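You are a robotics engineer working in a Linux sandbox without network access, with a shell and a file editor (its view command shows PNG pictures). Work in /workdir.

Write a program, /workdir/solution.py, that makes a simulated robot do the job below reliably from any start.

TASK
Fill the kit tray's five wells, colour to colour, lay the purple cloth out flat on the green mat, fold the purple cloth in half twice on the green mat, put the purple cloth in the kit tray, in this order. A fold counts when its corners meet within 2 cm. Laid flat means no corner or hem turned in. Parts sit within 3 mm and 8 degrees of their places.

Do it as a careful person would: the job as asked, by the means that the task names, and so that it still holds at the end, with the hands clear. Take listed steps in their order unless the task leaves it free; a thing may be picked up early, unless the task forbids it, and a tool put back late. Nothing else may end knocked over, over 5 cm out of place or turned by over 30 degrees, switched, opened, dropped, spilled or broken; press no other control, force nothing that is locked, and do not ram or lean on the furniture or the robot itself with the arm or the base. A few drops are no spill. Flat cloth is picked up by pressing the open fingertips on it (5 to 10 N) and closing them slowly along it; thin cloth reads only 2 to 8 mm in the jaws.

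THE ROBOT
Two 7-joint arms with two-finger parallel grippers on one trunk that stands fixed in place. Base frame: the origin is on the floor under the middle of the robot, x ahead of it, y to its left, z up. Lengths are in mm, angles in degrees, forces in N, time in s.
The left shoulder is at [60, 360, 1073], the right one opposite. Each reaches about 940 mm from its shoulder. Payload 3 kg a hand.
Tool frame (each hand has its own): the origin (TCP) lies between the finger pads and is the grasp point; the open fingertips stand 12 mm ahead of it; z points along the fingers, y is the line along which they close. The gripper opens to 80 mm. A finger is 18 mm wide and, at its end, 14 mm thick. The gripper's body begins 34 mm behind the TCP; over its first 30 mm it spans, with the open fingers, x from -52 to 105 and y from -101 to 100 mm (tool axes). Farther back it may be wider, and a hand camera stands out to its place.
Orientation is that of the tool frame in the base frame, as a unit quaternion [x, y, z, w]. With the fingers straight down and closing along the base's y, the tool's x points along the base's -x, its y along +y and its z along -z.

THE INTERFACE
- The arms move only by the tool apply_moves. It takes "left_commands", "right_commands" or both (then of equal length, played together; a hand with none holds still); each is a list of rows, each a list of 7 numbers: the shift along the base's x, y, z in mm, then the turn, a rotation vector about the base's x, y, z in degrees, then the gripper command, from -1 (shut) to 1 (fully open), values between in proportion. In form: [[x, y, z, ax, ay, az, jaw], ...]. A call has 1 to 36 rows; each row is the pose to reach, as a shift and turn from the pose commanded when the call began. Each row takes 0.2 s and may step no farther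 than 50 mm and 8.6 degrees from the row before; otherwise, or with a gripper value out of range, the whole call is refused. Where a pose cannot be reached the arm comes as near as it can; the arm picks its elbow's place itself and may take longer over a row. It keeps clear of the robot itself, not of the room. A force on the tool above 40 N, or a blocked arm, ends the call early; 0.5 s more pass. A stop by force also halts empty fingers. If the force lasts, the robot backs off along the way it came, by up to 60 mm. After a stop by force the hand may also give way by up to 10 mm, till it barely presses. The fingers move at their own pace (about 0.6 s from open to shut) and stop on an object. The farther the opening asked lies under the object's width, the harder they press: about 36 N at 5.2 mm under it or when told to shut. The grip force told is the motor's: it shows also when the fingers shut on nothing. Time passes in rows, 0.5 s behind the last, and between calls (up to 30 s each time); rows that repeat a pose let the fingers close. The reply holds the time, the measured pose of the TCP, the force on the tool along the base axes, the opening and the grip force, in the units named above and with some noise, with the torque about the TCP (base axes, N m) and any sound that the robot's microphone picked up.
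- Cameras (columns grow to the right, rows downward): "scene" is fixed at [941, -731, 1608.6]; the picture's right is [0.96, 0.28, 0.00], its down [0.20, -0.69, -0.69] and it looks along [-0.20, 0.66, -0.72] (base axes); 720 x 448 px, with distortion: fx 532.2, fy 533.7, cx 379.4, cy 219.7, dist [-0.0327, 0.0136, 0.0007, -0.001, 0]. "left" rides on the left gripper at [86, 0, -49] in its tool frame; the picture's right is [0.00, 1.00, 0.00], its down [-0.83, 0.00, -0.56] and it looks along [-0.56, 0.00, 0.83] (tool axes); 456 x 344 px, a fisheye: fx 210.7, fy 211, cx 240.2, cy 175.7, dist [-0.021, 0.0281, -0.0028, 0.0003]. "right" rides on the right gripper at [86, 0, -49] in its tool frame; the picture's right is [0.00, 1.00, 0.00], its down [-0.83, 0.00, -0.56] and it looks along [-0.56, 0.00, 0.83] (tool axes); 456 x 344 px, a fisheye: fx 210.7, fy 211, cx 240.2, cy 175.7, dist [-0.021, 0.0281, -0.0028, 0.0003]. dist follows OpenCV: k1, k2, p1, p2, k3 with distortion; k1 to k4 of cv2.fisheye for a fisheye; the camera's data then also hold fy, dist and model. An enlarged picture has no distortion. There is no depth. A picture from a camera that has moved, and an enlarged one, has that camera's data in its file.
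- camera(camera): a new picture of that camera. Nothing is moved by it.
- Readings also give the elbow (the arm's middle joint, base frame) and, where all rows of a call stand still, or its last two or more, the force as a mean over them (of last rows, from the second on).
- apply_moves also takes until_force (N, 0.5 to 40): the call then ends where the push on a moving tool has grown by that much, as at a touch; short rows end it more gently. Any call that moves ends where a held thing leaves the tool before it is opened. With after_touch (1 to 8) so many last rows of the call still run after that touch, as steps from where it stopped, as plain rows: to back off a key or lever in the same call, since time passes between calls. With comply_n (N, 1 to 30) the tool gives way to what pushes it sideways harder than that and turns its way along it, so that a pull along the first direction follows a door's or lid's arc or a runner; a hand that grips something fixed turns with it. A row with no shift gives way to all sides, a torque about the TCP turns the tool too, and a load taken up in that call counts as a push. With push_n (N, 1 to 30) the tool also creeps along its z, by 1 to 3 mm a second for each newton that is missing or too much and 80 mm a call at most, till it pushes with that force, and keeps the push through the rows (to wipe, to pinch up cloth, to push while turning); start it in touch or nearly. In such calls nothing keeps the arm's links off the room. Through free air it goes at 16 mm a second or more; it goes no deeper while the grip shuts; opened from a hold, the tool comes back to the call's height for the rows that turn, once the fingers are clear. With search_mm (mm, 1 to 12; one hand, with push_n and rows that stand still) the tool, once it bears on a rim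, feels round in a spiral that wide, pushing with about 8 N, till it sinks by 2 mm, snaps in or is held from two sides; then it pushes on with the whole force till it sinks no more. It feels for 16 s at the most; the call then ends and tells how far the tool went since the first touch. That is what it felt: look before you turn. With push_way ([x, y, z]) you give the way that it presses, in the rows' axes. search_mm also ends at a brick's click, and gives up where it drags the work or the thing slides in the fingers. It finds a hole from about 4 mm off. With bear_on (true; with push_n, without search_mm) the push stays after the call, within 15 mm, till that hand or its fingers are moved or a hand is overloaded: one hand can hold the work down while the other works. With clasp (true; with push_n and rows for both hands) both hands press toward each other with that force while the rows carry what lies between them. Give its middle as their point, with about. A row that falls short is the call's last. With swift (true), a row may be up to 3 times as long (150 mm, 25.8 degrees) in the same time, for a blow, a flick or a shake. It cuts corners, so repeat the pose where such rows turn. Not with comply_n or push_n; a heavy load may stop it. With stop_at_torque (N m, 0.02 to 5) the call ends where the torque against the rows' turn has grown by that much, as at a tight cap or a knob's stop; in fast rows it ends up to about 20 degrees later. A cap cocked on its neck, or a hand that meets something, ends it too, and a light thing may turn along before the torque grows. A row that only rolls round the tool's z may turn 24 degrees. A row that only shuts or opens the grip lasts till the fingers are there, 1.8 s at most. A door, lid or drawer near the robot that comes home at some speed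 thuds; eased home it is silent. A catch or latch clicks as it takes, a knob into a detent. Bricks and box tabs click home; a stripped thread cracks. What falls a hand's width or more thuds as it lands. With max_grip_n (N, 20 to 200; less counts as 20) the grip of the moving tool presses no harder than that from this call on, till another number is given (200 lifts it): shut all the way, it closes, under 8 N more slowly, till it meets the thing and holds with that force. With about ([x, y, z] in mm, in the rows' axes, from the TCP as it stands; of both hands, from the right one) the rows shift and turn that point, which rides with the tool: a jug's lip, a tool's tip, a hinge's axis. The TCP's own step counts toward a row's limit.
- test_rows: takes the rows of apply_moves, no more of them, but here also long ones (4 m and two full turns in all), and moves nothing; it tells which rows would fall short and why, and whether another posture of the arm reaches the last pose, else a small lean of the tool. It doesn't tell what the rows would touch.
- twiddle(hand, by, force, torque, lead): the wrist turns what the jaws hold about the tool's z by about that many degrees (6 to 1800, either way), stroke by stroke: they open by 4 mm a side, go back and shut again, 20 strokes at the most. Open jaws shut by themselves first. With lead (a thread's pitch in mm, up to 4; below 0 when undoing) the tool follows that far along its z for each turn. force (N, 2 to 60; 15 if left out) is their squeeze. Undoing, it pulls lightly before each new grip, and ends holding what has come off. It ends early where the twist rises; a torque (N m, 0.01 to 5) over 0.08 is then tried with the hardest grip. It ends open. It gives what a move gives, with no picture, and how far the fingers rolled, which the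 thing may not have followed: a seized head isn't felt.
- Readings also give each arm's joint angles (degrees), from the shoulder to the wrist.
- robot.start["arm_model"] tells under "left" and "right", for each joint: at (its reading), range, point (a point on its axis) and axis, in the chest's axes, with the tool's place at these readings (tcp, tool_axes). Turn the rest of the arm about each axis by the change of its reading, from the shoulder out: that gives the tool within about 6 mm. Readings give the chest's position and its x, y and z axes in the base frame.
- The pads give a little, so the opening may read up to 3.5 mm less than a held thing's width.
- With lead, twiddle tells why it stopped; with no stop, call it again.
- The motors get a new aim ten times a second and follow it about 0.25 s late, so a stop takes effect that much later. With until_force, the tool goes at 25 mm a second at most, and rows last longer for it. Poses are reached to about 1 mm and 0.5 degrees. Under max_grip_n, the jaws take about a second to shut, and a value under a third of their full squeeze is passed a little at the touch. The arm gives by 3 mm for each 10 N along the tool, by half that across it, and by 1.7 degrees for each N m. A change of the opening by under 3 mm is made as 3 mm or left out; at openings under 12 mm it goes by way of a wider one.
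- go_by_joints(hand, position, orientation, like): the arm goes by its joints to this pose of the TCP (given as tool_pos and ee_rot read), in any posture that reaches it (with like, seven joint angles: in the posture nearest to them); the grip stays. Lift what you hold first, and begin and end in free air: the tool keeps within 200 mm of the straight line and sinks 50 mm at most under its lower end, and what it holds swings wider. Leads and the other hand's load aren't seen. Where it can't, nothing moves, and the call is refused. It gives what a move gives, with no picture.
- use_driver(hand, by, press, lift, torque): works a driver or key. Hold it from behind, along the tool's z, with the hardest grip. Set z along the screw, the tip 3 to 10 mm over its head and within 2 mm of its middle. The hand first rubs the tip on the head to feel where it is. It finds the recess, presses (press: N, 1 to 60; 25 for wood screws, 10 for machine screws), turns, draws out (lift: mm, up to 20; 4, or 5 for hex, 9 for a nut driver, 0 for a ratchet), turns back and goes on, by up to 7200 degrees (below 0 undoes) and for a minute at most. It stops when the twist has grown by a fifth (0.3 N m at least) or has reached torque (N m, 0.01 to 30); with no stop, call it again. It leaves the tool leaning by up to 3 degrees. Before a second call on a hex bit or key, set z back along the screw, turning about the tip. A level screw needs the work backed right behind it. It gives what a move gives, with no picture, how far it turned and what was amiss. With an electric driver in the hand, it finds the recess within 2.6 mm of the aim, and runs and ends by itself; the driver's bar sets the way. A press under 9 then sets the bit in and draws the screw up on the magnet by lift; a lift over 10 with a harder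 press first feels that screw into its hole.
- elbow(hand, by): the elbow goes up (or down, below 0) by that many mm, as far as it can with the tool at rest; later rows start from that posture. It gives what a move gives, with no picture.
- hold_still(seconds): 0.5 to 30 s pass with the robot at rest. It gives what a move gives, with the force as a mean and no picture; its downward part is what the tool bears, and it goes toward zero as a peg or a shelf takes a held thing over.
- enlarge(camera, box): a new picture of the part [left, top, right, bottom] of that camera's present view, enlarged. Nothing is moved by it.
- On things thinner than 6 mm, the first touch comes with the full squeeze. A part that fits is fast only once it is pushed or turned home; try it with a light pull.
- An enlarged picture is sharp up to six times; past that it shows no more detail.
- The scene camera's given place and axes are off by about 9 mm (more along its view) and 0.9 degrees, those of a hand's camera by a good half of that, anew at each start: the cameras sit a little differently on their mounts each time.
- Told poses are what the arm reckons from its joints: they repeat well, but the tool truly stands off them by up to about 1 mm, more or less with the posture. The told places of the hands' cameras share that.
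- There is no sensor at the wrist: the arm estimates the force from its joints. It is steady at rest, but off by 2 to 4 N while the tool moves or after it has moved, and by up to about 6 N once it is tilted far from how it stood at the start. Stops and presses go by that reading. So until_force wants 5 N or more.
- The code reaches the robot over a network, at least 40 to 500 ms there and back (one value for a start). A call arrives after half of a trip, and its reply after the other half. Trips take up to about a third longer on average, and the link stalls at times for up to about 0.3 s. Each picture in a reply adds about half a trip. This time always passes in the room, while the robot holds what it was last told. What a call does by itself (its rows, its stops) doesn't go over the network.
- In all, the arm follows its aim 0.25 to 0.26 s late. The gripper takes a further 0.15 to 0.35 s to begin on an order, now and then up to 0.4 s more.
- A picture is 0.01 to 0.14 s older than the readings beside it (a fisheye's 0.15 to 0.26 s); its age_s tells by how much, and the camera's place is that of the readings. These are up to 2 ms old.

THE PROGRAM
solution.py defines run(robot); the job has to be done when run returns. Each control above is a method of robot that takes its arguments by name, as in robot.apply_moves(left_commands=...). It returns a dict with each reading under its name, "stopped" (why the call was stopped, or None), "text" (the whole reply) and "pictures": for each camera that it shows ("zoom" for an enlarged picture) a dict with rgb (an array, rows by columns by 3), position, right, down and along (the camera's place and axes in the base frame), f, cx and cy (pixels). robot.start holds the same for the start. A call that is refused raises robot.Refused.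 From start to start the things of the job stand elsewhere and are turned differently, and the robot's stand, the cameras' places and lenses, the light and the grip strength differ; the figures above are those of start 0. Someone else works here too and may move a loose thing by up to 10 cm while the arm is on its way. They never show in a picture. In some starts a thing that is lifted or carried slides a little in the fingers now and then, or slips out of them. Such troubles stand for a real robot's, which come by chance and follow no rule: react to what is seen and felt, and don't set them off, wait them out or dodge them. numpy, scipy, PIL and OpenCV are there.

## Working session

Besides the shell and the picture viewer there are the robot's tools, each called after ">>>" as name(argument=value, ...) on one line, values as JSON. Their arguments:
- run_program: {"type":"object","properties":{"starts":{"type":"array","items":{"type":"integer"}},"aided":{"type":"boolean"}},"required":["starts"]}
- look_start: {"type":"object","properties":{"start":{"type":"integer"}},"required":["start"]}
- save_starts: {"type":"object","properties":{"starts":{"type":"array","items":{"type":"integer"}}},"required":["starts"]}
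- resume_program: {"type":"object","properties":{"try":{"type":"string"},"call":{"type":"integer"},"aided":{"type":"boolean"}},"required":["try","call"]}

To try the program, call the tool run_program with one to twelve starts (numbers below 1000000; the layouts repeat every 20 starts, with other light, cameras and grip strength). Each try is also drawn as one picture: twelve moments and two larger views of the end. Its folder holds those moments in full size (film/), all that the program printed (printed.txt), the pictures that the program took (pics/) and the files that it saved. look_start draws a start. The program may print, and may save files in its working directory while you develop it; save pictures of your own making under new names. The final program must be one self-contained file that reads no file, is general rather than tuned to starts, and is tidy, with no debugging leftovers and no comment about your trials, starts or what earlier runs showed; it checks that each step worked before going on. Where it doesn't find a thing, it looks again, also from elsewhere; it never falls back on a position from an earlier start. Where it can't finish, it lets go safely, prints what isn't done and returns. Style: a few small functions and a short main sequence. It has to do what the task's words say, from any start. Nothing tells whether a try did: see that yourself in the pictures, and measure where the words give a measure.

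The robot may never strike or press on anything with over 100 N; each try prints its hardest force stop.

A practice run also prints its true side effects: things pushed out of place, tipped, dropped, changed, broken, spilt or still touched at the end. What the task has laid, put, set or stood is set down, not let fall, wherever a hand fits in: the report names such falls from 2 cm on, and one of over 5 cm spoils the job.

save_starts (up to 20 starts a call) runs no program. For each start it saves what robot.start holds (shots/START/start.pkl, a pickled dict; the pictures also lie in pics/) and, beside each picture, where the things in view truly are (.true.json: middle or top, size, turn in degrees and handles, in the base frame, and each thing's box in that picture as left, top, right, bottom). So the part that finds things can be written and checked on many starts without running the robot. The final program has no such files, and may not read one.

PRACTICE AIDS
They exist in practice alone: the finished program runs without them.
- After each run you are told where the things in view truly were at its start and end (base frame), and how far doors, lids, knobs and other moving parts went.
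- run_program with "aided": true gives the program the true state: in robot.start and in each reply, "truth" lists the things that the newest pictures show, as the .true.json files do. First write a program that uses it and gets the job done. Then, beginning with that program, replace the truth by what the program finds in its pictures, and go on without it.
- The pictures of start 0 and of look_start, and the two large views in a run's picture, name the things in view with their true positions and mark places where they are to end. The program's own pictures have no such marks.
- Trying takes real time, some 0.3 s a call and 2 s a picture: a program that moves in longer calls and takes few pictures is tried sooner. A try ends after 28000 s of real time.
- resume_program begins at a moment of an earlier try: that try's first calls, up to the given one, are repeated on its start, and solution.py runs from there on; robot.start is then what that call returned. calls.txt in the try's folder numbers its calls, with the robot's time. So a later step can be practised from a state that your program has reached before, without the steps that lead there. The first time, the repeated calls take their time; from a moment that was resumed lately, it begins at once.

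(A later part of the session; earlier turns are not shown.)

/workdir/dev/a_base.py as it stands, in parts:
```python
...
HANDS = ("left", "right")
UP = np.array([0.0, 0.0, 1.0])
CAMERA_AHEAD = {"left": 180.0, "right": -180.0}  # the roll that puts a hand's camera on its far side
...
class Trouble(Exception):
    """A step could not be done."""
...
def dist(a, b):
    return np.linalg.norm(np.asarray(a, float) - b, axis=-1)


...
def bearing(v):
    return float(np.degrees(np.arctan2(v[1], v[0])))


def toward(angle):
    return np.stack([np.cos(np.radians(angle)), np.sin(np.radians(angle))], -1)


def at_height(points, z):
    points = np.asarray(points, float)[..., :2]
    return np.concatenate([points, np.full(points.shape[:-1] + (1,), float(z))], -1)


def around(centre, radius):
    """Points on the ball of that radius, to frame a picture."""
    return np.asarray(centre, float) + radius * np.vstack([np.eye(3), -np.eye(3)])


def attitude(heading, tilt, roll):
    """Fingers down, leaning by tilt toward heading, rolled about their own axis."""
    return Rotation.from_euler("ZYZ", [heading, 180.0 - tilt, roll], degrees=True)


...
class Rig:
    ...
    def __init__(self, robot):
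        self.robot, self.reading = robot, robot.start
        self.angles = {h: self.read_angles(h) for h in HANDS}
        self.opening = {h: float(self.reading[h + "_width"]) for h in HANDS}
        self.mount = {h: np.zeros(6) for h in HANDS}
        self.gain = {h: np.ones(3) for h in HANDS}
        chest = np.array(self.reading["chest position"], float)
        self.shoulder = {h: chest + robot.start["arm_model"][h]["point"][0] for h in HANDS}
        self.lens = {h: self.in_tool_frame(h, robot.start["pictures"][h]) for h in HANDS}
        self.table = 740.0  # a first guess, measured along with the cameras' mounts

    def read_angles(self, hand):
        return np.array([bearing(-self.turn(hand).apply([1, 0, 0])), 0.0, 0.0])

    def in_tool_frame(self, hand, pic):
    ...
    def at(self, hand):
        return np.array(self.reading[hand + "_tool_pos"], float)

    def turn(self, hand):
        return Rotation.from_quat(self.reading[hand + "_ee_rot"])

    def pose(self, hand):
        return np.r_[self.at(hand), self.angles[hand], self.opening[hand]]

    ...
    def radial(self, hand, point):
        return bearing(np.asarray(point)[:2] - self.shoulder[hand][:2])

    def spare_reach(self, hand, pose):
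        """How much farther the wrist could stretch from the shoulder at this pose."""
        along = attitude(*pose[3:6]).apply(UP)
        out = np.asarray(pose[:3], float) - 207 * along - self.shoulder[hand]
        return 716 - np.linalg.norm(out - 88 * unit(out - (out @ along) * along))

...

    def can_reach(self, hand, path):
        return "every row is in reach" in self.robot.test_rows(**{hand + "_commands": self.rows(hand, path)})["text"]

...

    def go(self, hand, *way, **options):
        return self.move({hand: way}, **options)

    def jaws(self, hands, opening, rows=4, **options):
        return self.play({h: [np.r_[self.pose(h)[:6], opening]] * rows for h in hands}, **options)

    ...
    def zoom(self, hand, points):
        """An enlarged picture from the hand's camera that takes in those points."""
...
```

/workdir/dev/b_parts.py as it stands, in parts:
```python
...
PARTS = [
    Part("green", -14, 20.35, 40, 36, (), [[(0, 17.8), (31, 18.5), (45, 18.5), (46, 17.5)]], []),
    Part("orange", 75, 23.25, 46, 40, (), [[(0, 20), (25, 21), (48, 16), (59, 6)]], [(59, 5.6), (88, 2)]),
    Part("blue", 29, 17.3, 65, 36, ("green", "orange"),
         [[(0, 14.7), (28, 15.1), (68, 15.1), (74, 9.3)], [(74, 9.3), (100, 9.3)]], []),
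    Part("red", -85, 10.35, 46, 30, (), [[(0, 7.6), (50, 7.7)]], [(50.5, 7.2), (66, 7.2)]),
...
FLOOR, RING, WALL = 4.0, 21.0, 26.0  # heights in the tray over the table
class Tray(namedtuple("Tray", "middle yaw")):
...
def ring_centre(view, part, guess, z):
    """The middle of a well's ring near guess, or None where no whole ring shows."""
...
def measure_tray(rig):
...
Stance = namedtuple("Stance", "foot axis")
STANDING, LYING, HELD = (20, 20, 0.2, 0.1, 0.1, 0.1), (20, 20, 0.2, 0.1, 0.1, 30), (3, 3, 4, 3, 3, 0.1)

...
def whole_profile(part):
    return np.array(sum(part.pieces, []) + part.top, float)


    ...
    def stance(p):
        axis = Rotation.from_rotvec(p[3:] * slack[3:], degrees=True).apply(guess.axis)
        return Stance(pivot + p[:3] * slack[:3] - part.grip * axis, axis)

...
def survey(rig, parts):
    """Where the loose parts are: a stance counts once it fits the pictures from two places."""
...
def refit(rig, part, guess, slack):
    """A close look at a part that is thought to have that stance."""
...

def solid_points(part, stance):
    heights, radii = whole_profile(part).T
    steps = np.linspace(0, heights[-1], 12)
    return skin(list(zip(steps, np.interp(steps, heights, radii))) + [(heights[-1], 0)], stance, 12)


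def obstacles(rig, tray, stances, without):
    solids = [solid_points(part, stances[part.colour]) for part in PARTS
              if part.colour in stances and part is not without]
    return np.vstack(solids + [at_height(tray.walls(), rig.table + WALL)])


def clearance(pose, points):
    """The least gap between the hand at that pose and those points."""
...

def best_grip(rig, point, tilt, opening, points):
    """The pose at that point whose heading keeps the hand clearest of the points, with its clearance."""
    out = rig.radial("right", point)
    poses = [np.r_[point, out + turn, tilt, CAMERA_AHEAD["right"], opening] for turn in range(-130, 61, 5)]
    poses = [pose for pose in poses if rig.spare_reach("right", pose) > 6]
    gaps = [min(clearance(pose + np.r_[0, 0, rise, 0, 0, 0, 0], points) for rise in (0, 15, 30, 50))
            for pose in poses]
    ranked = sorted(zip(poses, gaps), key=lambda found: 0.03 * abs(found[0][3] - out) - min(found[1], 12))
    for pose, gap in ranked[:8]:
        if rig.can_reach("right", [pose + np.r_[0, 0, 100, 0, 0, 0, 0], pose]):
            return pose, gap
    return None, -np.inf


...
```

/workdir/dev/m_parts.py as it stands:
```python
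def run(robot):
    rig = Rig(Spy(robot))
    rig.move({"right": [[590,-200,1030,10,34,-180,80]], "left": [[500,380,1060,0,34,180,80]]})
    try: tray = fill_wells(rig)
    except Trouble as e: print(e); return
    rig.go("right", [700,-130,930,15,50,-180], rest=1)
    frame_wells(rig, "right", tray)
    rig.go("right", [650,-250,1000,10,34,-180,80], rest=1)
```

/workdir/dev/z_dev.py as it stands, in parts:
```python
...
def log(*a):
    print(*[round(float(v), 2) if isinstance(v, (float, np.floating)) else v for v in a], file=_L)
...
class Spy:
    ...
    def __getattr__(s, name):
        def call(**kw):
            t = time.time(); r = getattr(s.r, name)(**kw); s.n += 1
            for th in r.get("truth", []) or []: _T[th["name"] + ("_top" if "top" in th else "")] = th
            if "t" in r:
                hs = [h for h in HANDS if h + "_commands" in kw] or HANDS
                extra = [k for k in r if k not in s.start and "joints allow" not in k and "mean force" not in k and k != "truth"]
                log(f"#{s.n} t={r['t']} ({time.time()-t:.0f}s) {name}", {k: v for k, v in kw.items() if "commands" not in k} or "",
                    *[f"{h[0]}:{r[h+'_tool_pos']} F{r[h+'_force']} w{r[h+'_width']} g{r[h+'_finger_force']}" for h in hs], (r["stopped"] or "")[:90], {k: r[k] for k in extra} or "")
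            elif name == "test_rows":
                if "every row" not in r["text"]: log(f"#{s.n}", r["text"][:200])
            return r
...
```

View /workdir/dev/s.png

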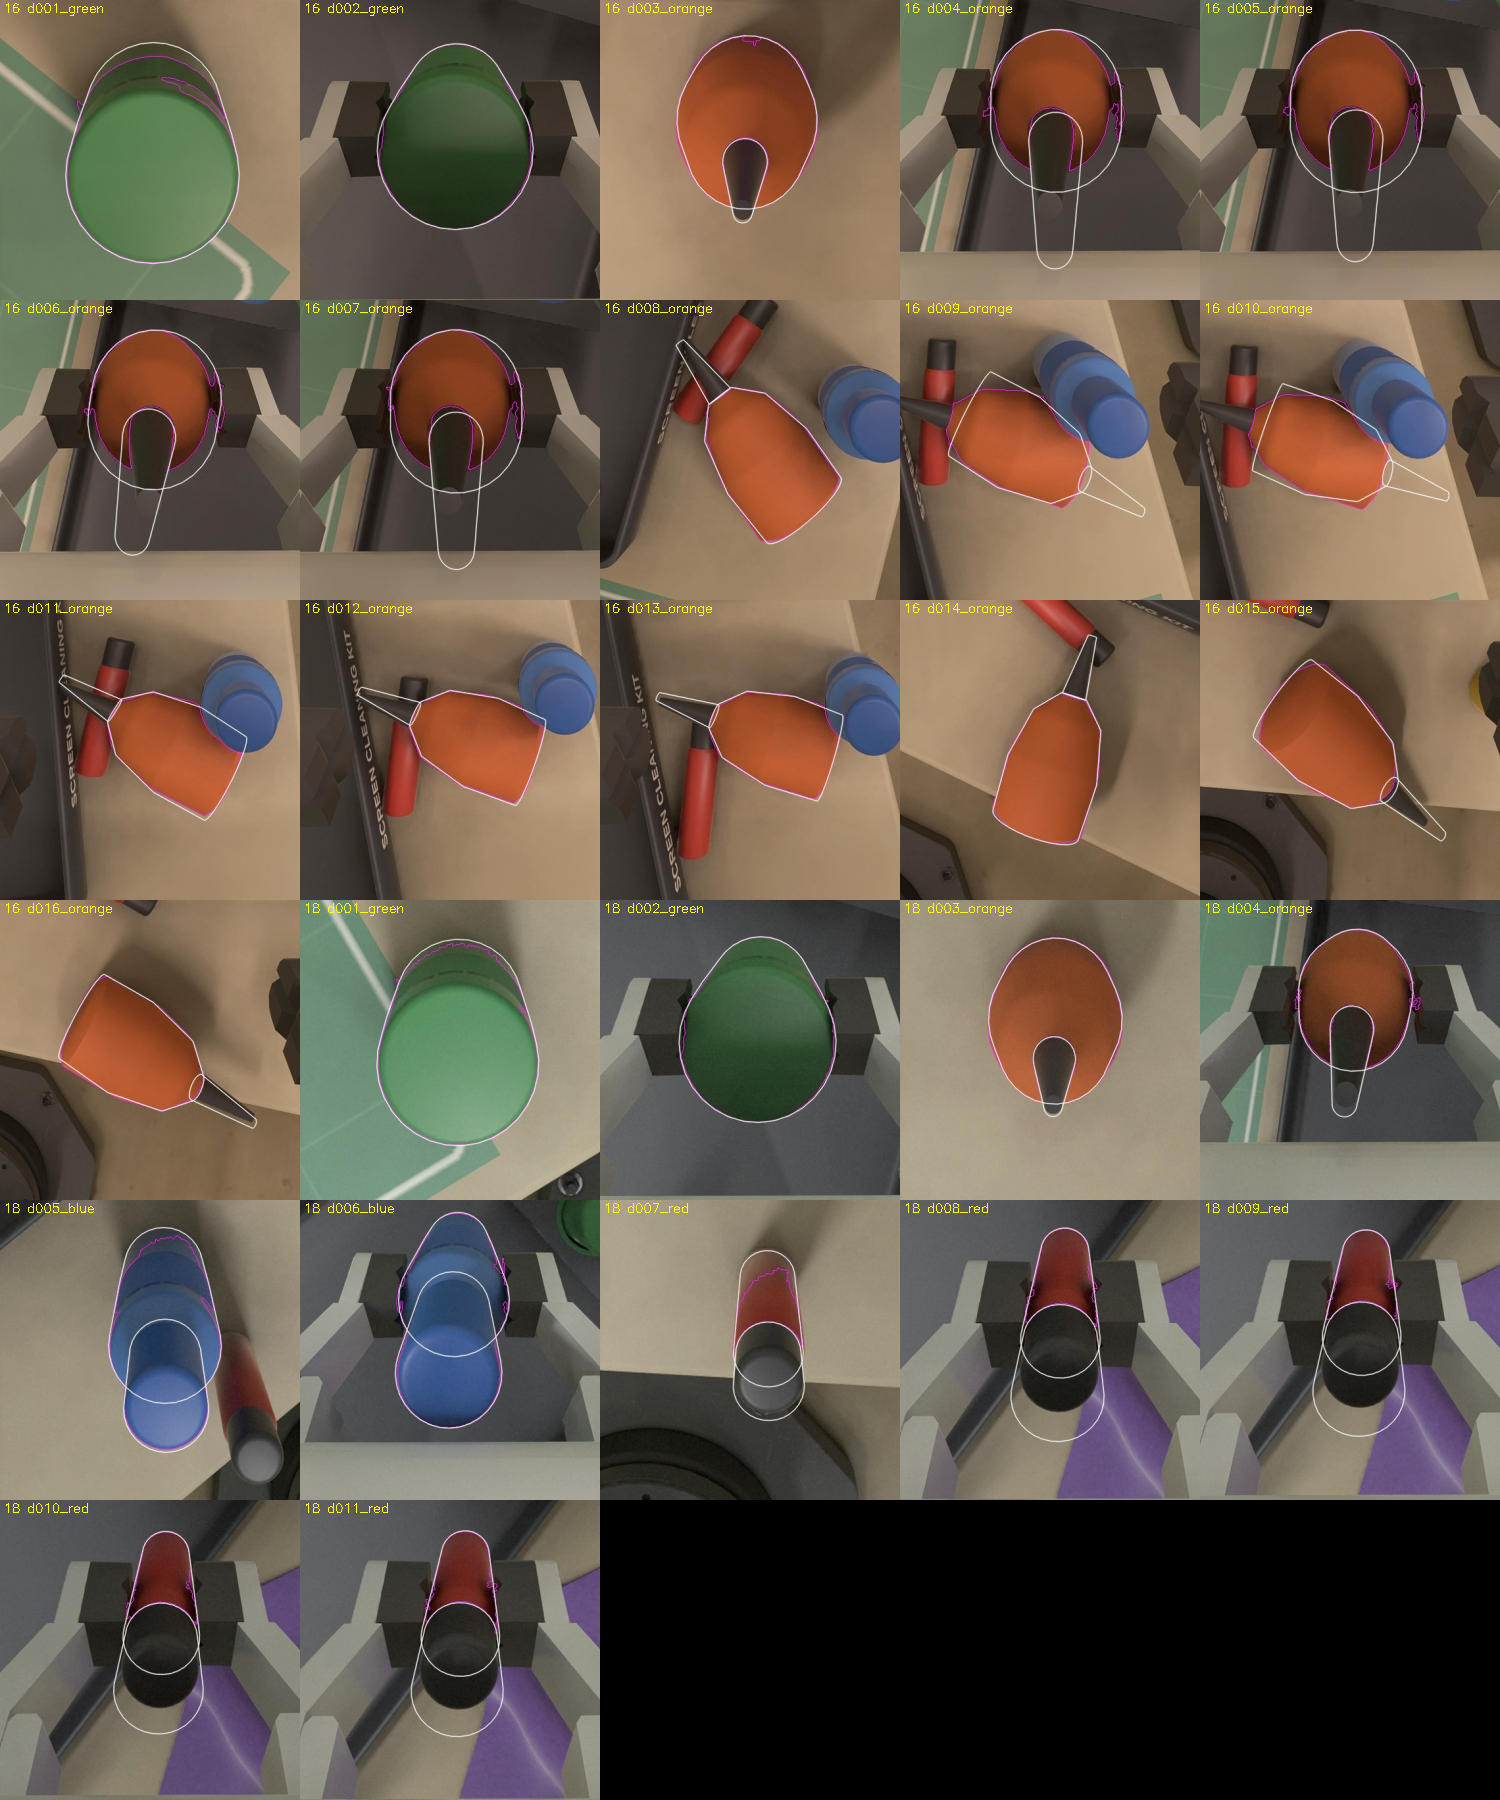

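View /workdir/start0/pics/000_scene.png

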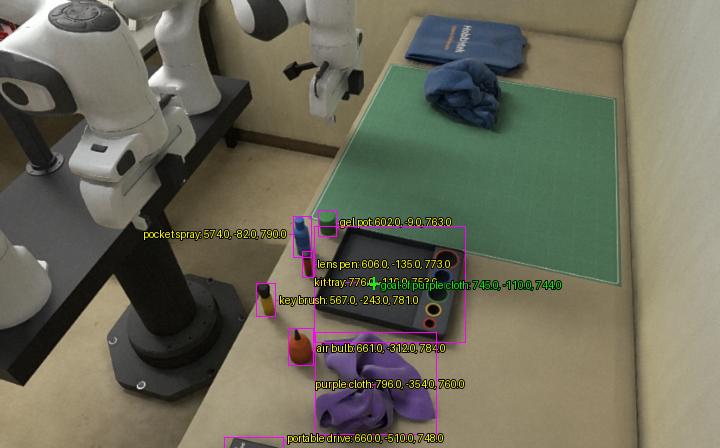

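```bash
cd /workdir && tail -22 runs/007_start0/log.txt | cut -c1-330; python3 - <<'E'
import pickle,numpy as np
s=pickle.load(open('shots/0/start.pkl','rb'))
m=s['arm_model']['right']
for k,v in m.items(): print(k,np.round(np.array(v,float),2).tolist())
print([k for k in s])
E
cat runs/007_start0/calls.txt | tail -8 | cut -c1-200; ls runs/007_start0
```

```text
#33 t=54.4 (2s) apply_moves  r:[832.0, -123.8, 894.6] F[2.8, 0.7, 0.9] w44.5 g0.0  
#34 t=56.4 (2s) apply_moves  r:[719.5, -134.0, 947.9] F[1.2, 1.1, 0.0] w44.5 g0.0  
#36 t=59.7 (3s) apply_moves  r:[671.1, -332.9, 932.5] F[0.7, 0.9, 0.2] w44.5 g0.0  
survey orange ([0.909330985915493, 0.9331887201735358], Stance(foot=array([ 661.77, -311.37,  741.65]), axis=array([-0.,  0.,  1.])))
survey blue ([0.3402679830747532, 0.7985265855221012], Stance(foot=array([572.24, -81.77, 741.58]), axis=array([0., 0., 1.])))
survey red ([0.5758754863813229, 0.6282527881040892], Stance(foot=array([ 603.83, -134.65,  741.61]), axis=array([ 0., -0.,  1.])))
survey yellow ([0.0, 0.8747152619589977], Stance(foot=array([ 567.68, -242.04,  741.65]), axis=array([-0., -0.,  1.])))
#38 t=63.8 (4s) apply_moves  r:[640.6, 21.3, 943.7] F[0.0, -1.4, -0.7] w44.5 g0.0  
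survey blue ([0.7791393559418638, 0.7985265855221012], Stance(foot=array([572.24, -81.77, 741.58]), axis=array([0., 0., 1.])))
survey yellow ([0.13670133729569092, 0.8747152619589977], Stance(foot=array([ 567.68, -242.04,  741.65]), axis=array([-0., -0.,  1.])))
#40 t=67.3 (3s) apply_moves  r:[591.3, -203.6, 914.5] F[1.2, -0.3, 0.8] w44.5 g0.0  
survey yellow ([0.8864678899082569, 0.9398280802292264], Stance(foot=array([ 567.11, -242.98,  741.64]), axis=array([-0., -0.,  1.])))
plan orange [ 661.77 -311.37  787.65   59.61   40.   -180.     54.09] 12.42 [ 871.39  -34.27  791.62   11.87   40.   -180.     47.09] 9.38
#44 t=70.5 (2s) apply_moves  r:[673.3, -275.1, 892.1] F[2.9, 1.2, -0.5] w78.5 g0.1  {'right hand out of reach, approached as far as the arm can': 'row 9 (row 9: joint 5, 6 at its end (1 is at the shoulder); short by 3.0 mm and 1.0 degrees)'}
refit orange [ 0.33 -0.36  0.48] [-0. -0.  1.] 0.98
saved d003_orange
#46 t=72.1 (1s) apply_moves  r:[671.7, -276.4, 891.0] F[3.3, 0.9, -0.6] w74.5 g0.0  {'right hand out of reach, approached as far as the arm can': 'row 1 (row 1: joint 5, 6 at its end (1 is at the shoulder); short by 7.0 mm and 2.0 degrees)'}
#47 t=73.6 (2s) apply_moves  r:[670.3, -277.0, 885.5] F[2.8, 0.2, -1.2] w54.5 g0.1  {'right hand out of reach, approached as far as the arm can': 'row 2 (row 2: joint 5, 6 at its end (1 is at the shoulder); short by 6.0 mm and 2.0 degrees)'}
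#48 t=75.5 (2s) apply_moves {'max_grip_n': 25} r:[667.6, -275.5, 884.4] F[1.8, 0.2, 0.2] w12.5 g0.2  {'right hand out of reach, approached as far as the arm can': 'row 5 (row 5: joint 5, 6 at its end (1 is at the shoulder); short by 3.0 mm and 1.0 degrees)'}
#49 t=76.9 (1s) apply_moves  r:[665.5, -274.8, 882.9] F[1.7, 0.3, 0.6] w53.4 g0.1  
#50 t=77.6 (1s) apply_moves  r:[664.0, -277.2, 885.2] F[2.1, 0.0, 0.6] w53.4 g0.0  {'right hand out of reach, approached as far as the arm can': 'row 1 (row 1: joint 5, 6 at its end (1 is at the shoulder); short by 19.0 mm and 2.0 degrees)'}
#51 t=79.2 (2s) apply_moves  r:[678.8, -234.6, 902.5] F[1.4, 1.1, -0.5] w53.4 g0.0  {'right hand out of reach, approached as far as the arm can': 'row 5 (row 5: joint 5, 6 at its end (1 is at the shoulder); short by 17.0 mm and 5.0 degrees)'}
at [4.91, -23.5, 4.58, 144.03, 2.12, 59.47, 8.08]
range [[-164.0, 164.0], [-99.0, 99.0], [-164.0, 164.0], [6.0, 174.0], [-164.0, 164.0], [-33.0, 179.0], [-209.0, 119.0]]
point [[60.0, -360.0, 0.0], [60.0, -360.0, 0.0], [-65.6, -370.8, 289.8], [9.0, -357.8, 322.6], [377.5, -302.7, 198.2], [377.5, -302.7, 198.2], [464.5, -290.4, 91.1]]
axis [[0.0, 0.0, 1.0], [-0.09, 1.0, 0.0], [-0.4, -0.03, 0.92], [-0.16, 0.99, -0.03], [0.85, 0.12, -0.51], [-0.14, 0.99, 0.0], [-0.0, -0.0, -1.0]]
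slides [0.0, 0.0, 0.0, 0.0, 0.0, 0.0, 0.0]
tcp [464.4, -290.4, -8.9]
tool_axes [[-1.0, 0.0, 0.0], [0.0, 1.0, -0.0], [-0.0, -0.0, -1.0]]
['stopped', 'text', 't', 'left_tool_pos', 'left_ee_rot', 'left_force', 'left_wrist_torque', 'left_width', 'left_finger_force', 'left_joint angles', 'left_elbow', 'right_tool_pos', 'right_ee_rot', 'right_force', 'right_wrist_torque', 'right_width', 'right_finger_force', 'right_joint angles', 'right_elbow', 'chest position', 'chest axes', 'pictures', 'arm_model']
45 70.6 s enlarge
46 72.1 s apply_moves
47 73.6 s apply_moves
48 75.5 s apply_moves
49 76.9 s apply_moves
50 77.6 s apply_moves
51 79.2 s apply_moves
52 79.3 s enlarge
calls.txt
d001_green.jpg
d002_green.jpg
d003_orange.jpg
film
film.png
log.txt
pics
printed.txt
solution.py
```

```bash
cd /workdir && python3 - <<'E'
import re
p='dev/a_base.py'; s=open(p).read()
s=s.replace('''        self.angles = {h: self.read_angles(h) for h in HANDS}
''','''        self.angles = {h: self.read_angles(h, np.zeros(3)) for h in HANDS}
''')
s=s.replace('''    def read_angles(self, hand):
        return np.array([bearing(-self.turn(hand).apply([1, 0, 0])), 0.0, 0.0])
''','''    def read_angles(self, hand, near):
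        back = self.turn(hand).inv()
        return least_squares(lambda a: np.r_[(attitude(*a) * back).as_rotvec(degrees=True), (a - near) / 30], near).x
''')
a=s.index('    def can_reach(self'); b=s.index('    def go(self, hand')
s=s[:a]+'''    def paths(self, ways, step=45.0, rest=0):
        """Rows that take each hand through its waypoints, easing in and out. What a waypoint leaves out stays."""
        knots = {}
        for hand, way in ways.items():
            points = [self.pose(hand)]
            for point in way:
                points.append(np.r_[point, points[-1][len(point):]])
            knots[hand] = np.array(points)
        legs = [np.diff(points, axis=0) for points in knots.values()]
        cost = np.max([np.maximum(dist(d[:, :3], 0) / step, np.abs(d[:, 3:6]).sum(1) / 7.5) for d in legs], axis=0)
        clock = np.r_[0, np.cumsum(np.maximum(cost, 1e-3))]
        count = int(np.ceil(clock[-1]))
        pace = np.r_[1, 2, np.full(count - 2, 3), 2, 1] if count > 2 else np.ones(count)
        times = np.r_[np.cumsum(pace) / pace.sum(), np.ones(rest)] * clock[-1]
        return {h: np.array([np.interp(times, clock, column) for column in points.T]).T for h, points in knots.items()}

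    def can_reach(self, hand, *way):
        path = self.paths({hand: way})[hand]
        rows = self.rows(hand, path[::-(len(path) // 36 + 1)][::-1])
        return "every row is in reach" in self.robot.test_rows(**{hand + "_commands": rows})["text"]

    def play(self, paths, **options):
        """Runs the hands through their rows of poses; tells why they did not get there, if so."""
        for first in range(0, len(next(iter(paths.values()))), 36):
            piece = {h: np.array(path[first:first + 36], float) for h, path in paths.items()}
            commands = {h + "_commands": self.rows(h, path) for h, path in piece.items()}
            self.reading = self.robot.apply_moves(**commands, **options)
            why = self.reading["stopped"] or next((key for key in self.reading if "out of reach" in key), None)
            for hand, path in piece.items():
                near = min(path[::-1, 3:6], key=lambda a: (attitude(*a) * self.turn(hand).inv()).magnitude())
                self.angles[hand] = self.read_angles(hand, near) if why else path[-1, 3:6]
                self.opening[hand] = path[-1, 6]
            if why:
                return why
        return None

    def move(self, ways, step=45.0, rest=0, **options):
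        return self.play(self.paths(ways, step, rest), **options)

'''+s[b:]
open(p,'w').write(s)

p='dev/b_parts.py'; s=open(p).read()
s=s.replace('(3, 3, 4, 3, 3, 0.1)','(3, 3, 0.1, 3, 3, 0.1)')
a=s.index('def best_grip(')
s=s[:a]+'''def grips(rig, point, tilt, opening, points):
    """Poses at that point with their clearance from the points, the best first."""
    out = rig.radial("right", point)
    poses = [np.r_[point, out + turn, tilt, CAMERA_AHEAD["right"], opening] for turn in range(-130, 51, 5)]
    poses = [pose for pose in poses if rig.spare_reach("right", pose) > 6]
    gaps = [min(clearance(raised(pose, rise), points) for rise in (0, 15, 30, 50)) for pose in poses]
    return sorted(zip(poses, gaps), key=lambda found: 0.03 * abs(found[0][3] - out) - min(found[1], 12))


def grip_width(part):
    heights, radii = whole_profile(part).T
    return 2 * np.interp(np.linspace(part.grip - 12, part.grip + 6, 7), heights, radii).max()


def plan_move(rig, tray, stances, part):
    """The poses to take a standing part and to put it in its well, and the clearance where it is taken."""
    points, width = obstacles(rig, tray, stances, part), grip_width(part)
    puts = grips(rig, home(rig, tray, part).foot + part.grip * UP, part.tilt, width + 9, points)
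    for take, gap in grips(rig, stances[part.colour].foot + part.grip * UP, part.tilt, width + 16, points)[:12]:
        for put, _ in puts[:5:2]:
            if rig.can_reach("right", raised(take, 100), take, raised(take, 100), raised(put, 60), put):
                return gap, part, take, put
    return -np.inf, part, None, None


def carry_rise(part, take, put, points):
    """The least lift at which the hand and the part pass over everything on the way."""
    for rise in range(40, 130, 10):
        poses = np.linspace(raised(take, rise), np.r_[put[:2], take[2] + rise, put[3:]], 25)[:-5]
        under = [points[dist(points[:, :2], pose[:2]) < part.ring + 10, 2].max(initial=0) for pose in poses]
        if max(under) < take[2] - part.grip + rise - 14 and min(clearance(pose, points) for pose in poses) > 10:
            break
    return rise


def pick(rig, part, stance, pose):
    """Grips a standing part; tells whether it is in the fingers."""
    if rig.go("right", np.r_[pose[:2] + 35 * toward(pose[3]), rig.table + 150, pose[3:6], 80], rest=1):
        return False
    seen, quality = refit(rig, part, stance, STANDING)
    if quality < 0.4 or dist(seen.foot, stance.foot) > 6:
        return False
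    point = at_height(seen.foot, rig.table + part.grip)
    if not (rig.go("right", np.r_[at_height(point, rig.table + 135), pose[3:]], point + 25 * UP, step=35)
            or rig.go("right", point, step=12)):
        rig.jaws(["right"], 0, rows=7, max_grip_n=25)
        if abs(rig.width("right") - grip_width(part)) < 7:
            return True
    rig.jaws(["right"], pose[6])
    rig.go("right", at_height(rig.at("right"), rig.table + 160), step=30)
    return False


def let_go(rig):
    rig.jaws(["right"], rig.width("right") + 9)
    back = rig.at("right") + np.r_[-30 * toward(rig.angles["right"][0]), 50]
    rig.go("right", back, at_height(back, rig.table + 170), step=25)


def insert(rig, tray, part):
    """Sets the held part into its well, by the seen places of its foot and of the ring; tells whether it sat down."""
    z, well, drop = rig.table + RING, tray.well(part), part.grip
    for _ in range(6):
        rig.go("right", at_height(well - 65 * toward(tray.yaw), z + 25 + drop), rest=1)
        if rig.width("right") < 5:
            return False
        held, quality = refit(rig, part, Stance(rig.at("right") - drop * UP, UP), HELD)
        heading, tilt, _ = rig.angles["right"]
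        lean = np.degrees(np.arcsin(held.axis[:2] @ toward(heading)))
        if abs(lean) > 3:
            rig.go("right", np.r_[rig.at("right"), heading, tilt + lean])
            continue
        foot = held.foot - rig.at("right")
        ring = ring_centre(rig.zoom("right", around(at_height(well, z), 40)), part, well, z)
        log("ring", ring, well, "foot", foot, held.axis)
        if quality < 0.5 or ring is None:
            return False
        rig.go("right", at_height(ring, z + 25) - foot, at_height(ring, z + 18) - foot, step=25, rest=1)
        rig.go("right", at_height(ring, rig.table + FLOOR - 6) - foot, step=5, until_force=7)
        depth = z - (rig.at("right") + foot)[2]
        log("depth", depth)
        if depth > 6:
            let_go(rig)
            return True
        drop += 2 - depth  # it stands on the rim, which shows how far it hangs from the fingers
        rig.go("right", rig.at("right") + 25 * UP, step=15)
    return False


def put_back(rig, take):
    if rig.width("right") > 5:
        rig.go("right", at_height(rig.at("right"), take[2] + 120), np.r_[raised(take, 120)[:6], 0], raised(take, 25)[:3])
        rig.go("right", raised(take, -5)[:3], step=5, until_force=6)
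    let_go(rig)


def fill_wells(rig):
    tray = measure_tray(rig)
    seated = {}
    for _ in range(8):
        todo = [part for part in PARTS if part.colour not in seated]
        if not todo:
            return tray
        stances = {**survey(rig, todo), **seated}
        plans = [(-np.inf, None, None, None)]
        for part in todo:
            if part.colour in stances and stances[part.colour].axis[2] < 0.9:
                raise Trouble(f"{part.colour} lies")
            if part.colour in stances and all(c in seated for c in part.after) and plans[-1][0] < 4:
                plans.append(plan_move(rig, tray, stances, part))
        gap, part, take, put = max(plans, key=lambda plan: plan[0])
        log("plan", part and part.colour, take, gap, put)
        if part and pick(rig, part, stances[part.colour], take):
            take = rig.pose("right")
            rise = carry_rise(part, take, put, obstacles(rig, tray, stances, part))
            log("rise", rise)
            rig.go("right", raised(take, rise), np.r_[put[:2] - 65 * toward(tray.yaw), take[2] + rise, put[3:6]], step=30)
            if insert(rig, tray, part):
                seated[part.colour] = home(rig, tray, part)
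            else:
                put_back(rig, take)
    raise Trouble("the wells are not all filled")
'''
s=s.replace('''def solid_points(part''','''def home(rig, tray, part):
    return Stance(at_height(tray.well(part), rig.table + FLOOR), UP)


def solid_points(part''')
open(p,'w').write(s)
p='dev/a_base.py'; s=open(p).read()
s=s.replace('''def around(centre''','''def raised(pose, rise):
    return np.r_[pose[:2], pose[2] + rise, pose[3:]]


def around(centre''')
open(p,'w').write(s)
p='dev/z_dev.py'; s=open(p).read()
s=s.replace('''g{r[h+'_finger_force']}" for h''','''g{r[h+'_finger_force']} q{[int(v) for v in r[h+'_joint angles']]}" for h''')
open(p,'w').write(s)
E
cat dev/a_base.py dev/b_parts.py dev/z_dev.py dev/m_parts.py > solution.py && python3 -c "import ast;ast.parse(open('solution.py').read())"
```

```text
(no output)
```

>>> run_program(starts=[0,16,18,13])

```text
start 0: the program ran to its end; ended at 201 s after 130 calls; force stops 0; side effects: none; picture: runs/008_start0/film.png
truly, at the start (base frame, mm): air bulb middle [661.0, -312.0, 784.0], turned -93.0 degrees; pocket spray middle [574.0, -82.0, 790.0], turned -85.0 degrees; gel pot middle [602.0, -9.0, 763.0], turned -107.0 degrees; key brush middle [567.0, -243.0, 781.0], turned -90.0 degrees; lens pen middle [606.0, -135.0, 773.0], turned -105.0 degrees; purple cloth middle [796.0, -354.0, 760.0], its own corners [[742.0, -428.0, 742.0], [810.0, -381.0, 741.0], [921.0, -359.0, 741.0], [690.0, -273.0, 741.0]], 31% lying open; green mat top [885.0, 360.0, 740.0], turned -90.0 degrees; kit tray top [745.0, -110.0, 744.0], turned -90.0 degrees; kit tray middle [776.0, -110.0, 753.0], turned -90.0 degrees; portable drive middle [660.0, -510.0, 748.0], turned -86.0 degrees
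truly, at the end (base frame, mm): air bulb middle [871.0, -35.0, 788.0], turned -46.0 degrees; pocket spray middle [871.0, -82.0, 794.0], turned -65.0 degrees; gel pot middle [872.0, -123.0, 767.0], turned -28.0 degrees; key brush middle [871.0, -164.0, 785.0], turned -50.0 degrees; lens pen middle [871.0, -196.0, 777.0], turned -117.0 degrees; purple cloth middle [796.0, -354.0, 760.0], its own corners [[742.0, -428.0, 742.0], [810.0, -381.0, 741.0], [921.0, -359.0, 741.0], [690.0, -273.0, 741.0]], 31% lying open; green mat top [885.0, 360.0, 740.0], turned -90.0 degrees; kit tray top [745.0, -110.0, 744.0], turned -90.0 degrees; kit tray middle [776.0, -110.0, 753.0], turned -90.0 degrees; portable drive middle [660.0, -510.0, 748.0], turned -86.0 degrees; usb hub middle [800.0, -510.0, 749.0], turned -95.0 degrees; flat mailing box left front ear middle [643.0, -601.0, 741.0], turned to -0.0 degrees (shut 90.0, open 0.0); blue t-shirt middle [804.0, 554.0, 786.0], its own corners (two of the hem, then the upper outer ends) [[902.0, 510.0, 742.0], [870.0, 529.0, 741.0], [901.0, 593.0, 770.0], [900.0, 579.0, 744.0]], the middle of its top edge [745.0, 575.0, 819.0], 12% lying open; flat mailing box left side middle [740.0, -601.0, 741.0], turned to 0.0 degrees (shut 90.0, open 0.0)
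truly, parts that move: flat mailing box left back ear turns from 90 (shut) to 0 (open) degrees: 0 at the start, 0 to 0 on the way, 0 at the end; flat mailing box left front ear turns from 90 (shut) to 0 (open) degrees: -0 at the start, -0 to -0 on the way, -0 at the end; flat mailing box left side turns from 90 (shut) to 0 (open) degrees: 0 at the start, 0 to 0 on the way, 0 at the end; flat mailing box left lid wing turns from 90 (shut) to 0 (open) degrees: 0 at the start, 0 to 0 on the way, 0 at the end; flat mailing box front wall turns from 90 (shut) to 0 (open) degrees: -0 at the start, -0 to -0 on the way, -0 at the end; flat mailing box inner wall turns from 90 (shut) to 0 (open) degrees: 0 at the start, 0 to 0 on the way, 0 at the end; flat mailing box wall top turns from 90 (shut) to 0 (open) degrees: -0 at the start, -0 to -0 on the way, -0 at the end

start 16: the program ran to its end; ended at 407 s after 305 calls; force stops 0; side effects: none; picture: runs/008_start16/film.png
truly, at the start (base frame, mm): air bulb middle [671.0, -316.0, 784.0], turned -86.0 degrees; pocket spray middle [566.0, -100.0, 790.0], turned -84.0 degrees; gel pot middle [599.0, 0.0, 763.0], turned -67.0 degrees; key brush middle [586.0, -217.0, 781.0], turned -84.0 degrees; lens pen middle [613.0, -56.0, 773.0], turned -98.0 degrees; purple cloth middle [796.0, -354.0, 760.0], its own corners [[742.0, -428.0, 742.0], [810.0, -381.0, 741.0], [921.0, -359.0, 741.0], [690.0, -273.0, 741.0]], 31% lying open; green mat top [885.0, 360.0, 740.0], turned -90.0 degrees; kit tray top [745.0, -110.0, 744.0], turned -90.0 degrees; portable drive middle [660.0, -510.0, 748.0], turned -86.0 degrees; flat mailing box left front ear middle [643.0, -601.0, 741.0], turned to -0.0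 degrees (shut 90.0, open 0.0); flat mailing box left side middle [740.0, -601.0, 741.0], turned to 0.0 degrees (shut 90.0, open 0.0); usb hub middle [800.0, -510.0, 749.0], turned -95.0 degrees; flat mailing box inner wall middle [594.0, -725.0, 741.0], turned to 0.0 degrees (shut 90.0, open 0.0); flat mailing box wall top middle [620.0, -725.0, 741.0], turned to -0.0 degrees (shut 90.0, open 0.0); flat mailing box front wall middle [646.0, -725.0, 741.0], turned to -0.0 degrees (shut 90.0, open 0.0)
truly, at the end (base frame, mm): air bulb middle [871.0, -35.0, 788.0], turned -103.0 degrees; pocket spray middle [872.0, -82.0, 794.0], turned -48.0 degrees; gel pot middle [871.0, -124.0, 767.0], turned 1.0 degrees; key brush middle [586.0, -217.0, 781.0], turned -84.0 degrees; lens pen middle [614.0, -60.0, 773.0], turned -99.0 degrees; purple cloth middle [796.0, -354.0, 760.0], its own corners [[742.0, -428.0, 742.0], [810.0, -381.0, 741.0], [921.0, -359.0, 741.0], [690.0, -273.0, 741.0]], 31% lying open; green mat top [885.0, 360.0, 740.0], turned -90.0 degrees; kit tray top [745.0, -110.0, 744.0], turned -90.0 degrees; kit tray middle [776.0, -110.0, 753.0], turned -90.0 degrees; blue t-shirt middle [804.0, 554.0, 786.0], its own corners (two of the hem, then the upper outer ends) [[902.0, 510.0, 742.0], [870.0, 529.0, 741.0], [901.0, 593.0, 770.0], [900.0, 579.0, 744.0]], the middle of its top edge [745.0, 575.0, 819.0], 12% lying open
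truly, parts that move: flat mailing box left front ear turns from 90 (shut) to 0 (open) degrees: -0 at the start, -0 to -0 on the way, -0 at the end; flat mailing box left side turns from 90 (shut) to 0 (open) degrees: 0 at the start, 0 to 0 on the way, 0 at the end; flat mailing box inner wall turns from 90 (shut) to 0 (open) degrees: 0 at the start, 0 to 0 on the way, 0 at the end; flat mailing box wall top turns from 90 (shut) to 0 (open) degrees: -0 at the start, -0 to -0 on the way, -0 at the end; flat mailing box front wall turns from 90 (shut) to 0 (open) degrees: -0 at the start, -0 to -0 on the way, -0 at the end; flat mailing box left back ear turns from 90 (shut) to 0 (open) degrees: 0 at the start, 0 to 0 on the way, 0 at the end; flat mailing box left lid wing turns from 90 (shut) to 0 (open) degrees: 0 at the start, 0 to 0 on the way, 0 at the end
the wells are not all filled

start 18: the program ran to its end; ended at 179 s after 117 calls; force stops 0; side effects: none; picture: runs/008_start18/film.png
truly, at the start (base frame, mm): air bulb middle [630.0, -333.0, 784.0], turned -60.0 degrees; pocket spray middle [602.0, -93.0, 790.0], turned -92.0 degrees; gel pot middle [586.0, -1.0, 763.0], turned -92.0 degrees; key brush middle [602.0, -198.0, 781.0], turned -60.0 degrees; lens pen middle [561.0, -94.0, 773.0], turned -77.0 degrees; purple cloth middle [796.0, -354.0, 760.0], its own corners [[742.0, -428.0, 742.0], [810.0, -380.0, 741.0], [921.0, -359.0, 741.0], [690.0, -272.0, 741.0]], 31% lying open; green mat top [885.0, 360.0, 740.0], turned -90.0 degrees; kit tray top [745.0, -110.0, 744.0], turned -90.0 degrees; portable drive middle [660.0, -510.0, 748.0], turned -86.0 degrees; usb hub middle [800.0, -510.0, 749.0], turned -95.0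 degrees; flat mailing box left front ear middle [644.0, -601.0, 741.0], turned to -0.0 degrees (shut 90.0, open 0.0); kit tray middle [776.0, -110.0, 753.0], turned -90.0 degrees; flat mailing box left side middle [740.0, -601.0, 741.0], turned to 0.0 degrees (shut 90.0, open 0.0)
truly, at the end (base frame, mm): air bulb middle [871.0, -36.0, 788.0], turned -56.0 degrees; pocket spray middle [871.0, -82.0, 794.0], turned 1.0 degrees; gel pot middle [872.0, -124.0, 767.0], turned -45.0 degrees; key brush middle [872.0, -164.0, 785.0], turned -23.0 degrees; lens pen middle [871.0, -196.0, 777.0], turned -49.0 degrees; purple cloth middle [796.0, -354.0, 760.0], its own corners [[742.0, -428.0, 742.0], [810.0, -380.0, 741.0], [921.0, -359.0, 741.0], [690.0, -272.0, 741.0]], 31% lying open; green mat top [885.0, 360.0, 740.0], turned -90.0 degrees; kit tray top [745.0, -110.0, 744.0], turned -90.0 degrees; kit tray middle [776.0, -110.0, 753.0], turned -90.0 degrees; portable drive middle [660.0, -510.0, 748.0], turned -86.0 degrees; usb hub middle [800.0, -510.0, 749.0], turned -95.0 degrees; flat mailing box left front ear middle [644.0, -601.0, 741.0], turned to -0.0 degrees (shut 90.0, open 0.0); blue t-shirt middle [804.0, 554.0, 786.0], its own corners (two of the hem, then the upper outer ends) [[902.0, 511.0, 742.0], [870.0, 530.0, 741.0], [900.0, 594.0, 770.0], [900.0, 579.0, 744.0]], the middle of its top edge [745.0, 576.0, 819.0], 12% lying open; flat mailing box left side middle [740.0, -601.0, 741.0], turned to 0.0 degrees (shut 90.0, open 0.0)
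truly, parts that move: flat mailing box left front ear turns from 90 (shut) to 0 (open) degrees: -0 at the start, -0 to -0 on the way, -0 at the end; flat mailing box left side turns from 90 (shut) to 0 (open) degrees: 0 at the start, 0 to 0 on the way, 0 at the end; flat mailing box left back ear turns from 90 (shut) to 0 (open) degrees: 0 at the start, 0 to 0 on the way, 0 at the end; flat mailing box left lid wing turns from 90 (shut) to 0 (open) degrees: 0 at the start, 0 to 0 on the way, 0 at the end; flat mailing box front wall turns from 90 (shut) to 0 (open) degrees: -0 at the start, -0 to -0 on the way, -0 at the end; flat mailing box wall top turns from 90 (shut) to 0 (open) degrees: -0 at the start, -0 to -0 on the way, -0 at the end

start 13: the program ran to its end; ended at 203 s after 117 calls; force stops 0; side effects: none; picture: runs/008_start13/film.png
truly, at the start (base frame, mm): air bulb middle [583.0, -305.0, 784.0], turned -77.0 degrees; pocket spray middle [588.0, -94.0, 790.0], turned -74.0 degrees; gel pot middle [602.0, -28.0, 763.0], turned -67.0 degrees; key brush middle [654.0, -276.0, 781.0], turned -64.0 degrees; lens pen middle [580.0, -195.0, 773.0], turned -111.0 degrees; purple cloth middle [796.0, -354.0, 760.0], its own corners [[742.0, -428.0, 742.0], [810.0, -380.0, 741.0], [921.0, -359.0, 741.0], [690.0, -272.0, 741.0]], 31% lying open; green mat top [885.0, 360.0, 740.0], turned -90.0 degrees; kit tray top [745.0, -110.0, 744.0], turned -90.0 degrees; portable drive middle [660.0, -510.0, 748.0], turned -86.0 degrees; flat mailing box left front ear middle [644.0, -601.0, 741.0], turned to -0.0 degrees (shut 90.0, open 0.0); kit tray middle [776.0, -110.0, 753.0], turned -90.0 degrees
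truly, at the end (base frame, mm): air bulb middle [872.0, -37.0, 788.0], turned -72.0 degrees; pocket spray middle [872.0, -82.0, 794.0], turned -32.0 degrees; gel pot middle [872.0, -124.0, 767.0], turned 10.0 degrees; key brush middle [871.0, -165.0, 785.0], turned -19.0 degrees; lens pen middle [870.0, -196.0, 777.0], turned -93.0 degrees; purple cloth middle [796.0, -354.0, 760.0], its own corners [[742.0, -428.0, 742.0], [810.0, -380.0, 741.0], [921.0, -359.0, 741.0], [690.0, -272.0, 741.0]], 31% lying open; green mat top [885.0, 360.0, 740.0], turned -90.0 degrees; kit tray top [745.0, -110.0, 744.0], turned -90.0 degrees; kit tray middle [776.0, -110.0, 753.0], turned -90.0 degrees; portable drive middle [660.0, -510.0, 748.0], turned -86.0 degrees; usb hub middle [800.0, -510.0, 749.0], turned -95.0 degrees; flat mailing box left front ear middle [644.0, -601.0, 741.0], turned to -0.0 degrees (shut 90.0, open 0.0); blue t-shirt middle [804.0, 554.0, 786.0], its own corners (two of the hem, then the upper outer ends) [[902.0, 511.0, 742.0], [870.0, 530.0, 741.0], [900.0, 594.0, 770.0], [900.0, 579.0, 744.0]], the middle of its top edge [745.0, 576.0, 819.0], 12% lying open; flat mailing box left side middle [740.0, -601.0, 741.0], turned to 0.0 degrees (shut 90.0, open 0.0)
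truly, parts that move: flat mailing box left front ear turns from 90 (shut) to 0 (open) degrees: -0 at the start, -0 to -0 on the way, -0 at the end; flat mailing box left back ear turns from 90 (shut) to 0 (open) degrees: 0 at the start, 0 to 0 on the way, 0 at the end; flat mailing box left side turns from 90 (shut) to 0 (open) degrees: 0 at the start, 0 to 0 on the way, 0 at the end; flat mailing box left lid wing turns from 90 (shut) to 0 (open) degrees: 0 at the start, 0 to 0 on the way, 0 at the end; flat mailing box front wall turns from 90 (shut) to 0 (open) degrees: -0 at the start, -0 to -0 on the way, -0 at the end; flat mailing box inner wall turns from 90 (shut) to 0 (open) degrees: 0 at the start, 0 to 0 on the way, 0 at the end; flat mailing box wall top turns from 90 (shut) to 0 (open) degrees: -0 at the start, -0 to -0 on the way, -0 at the end
```

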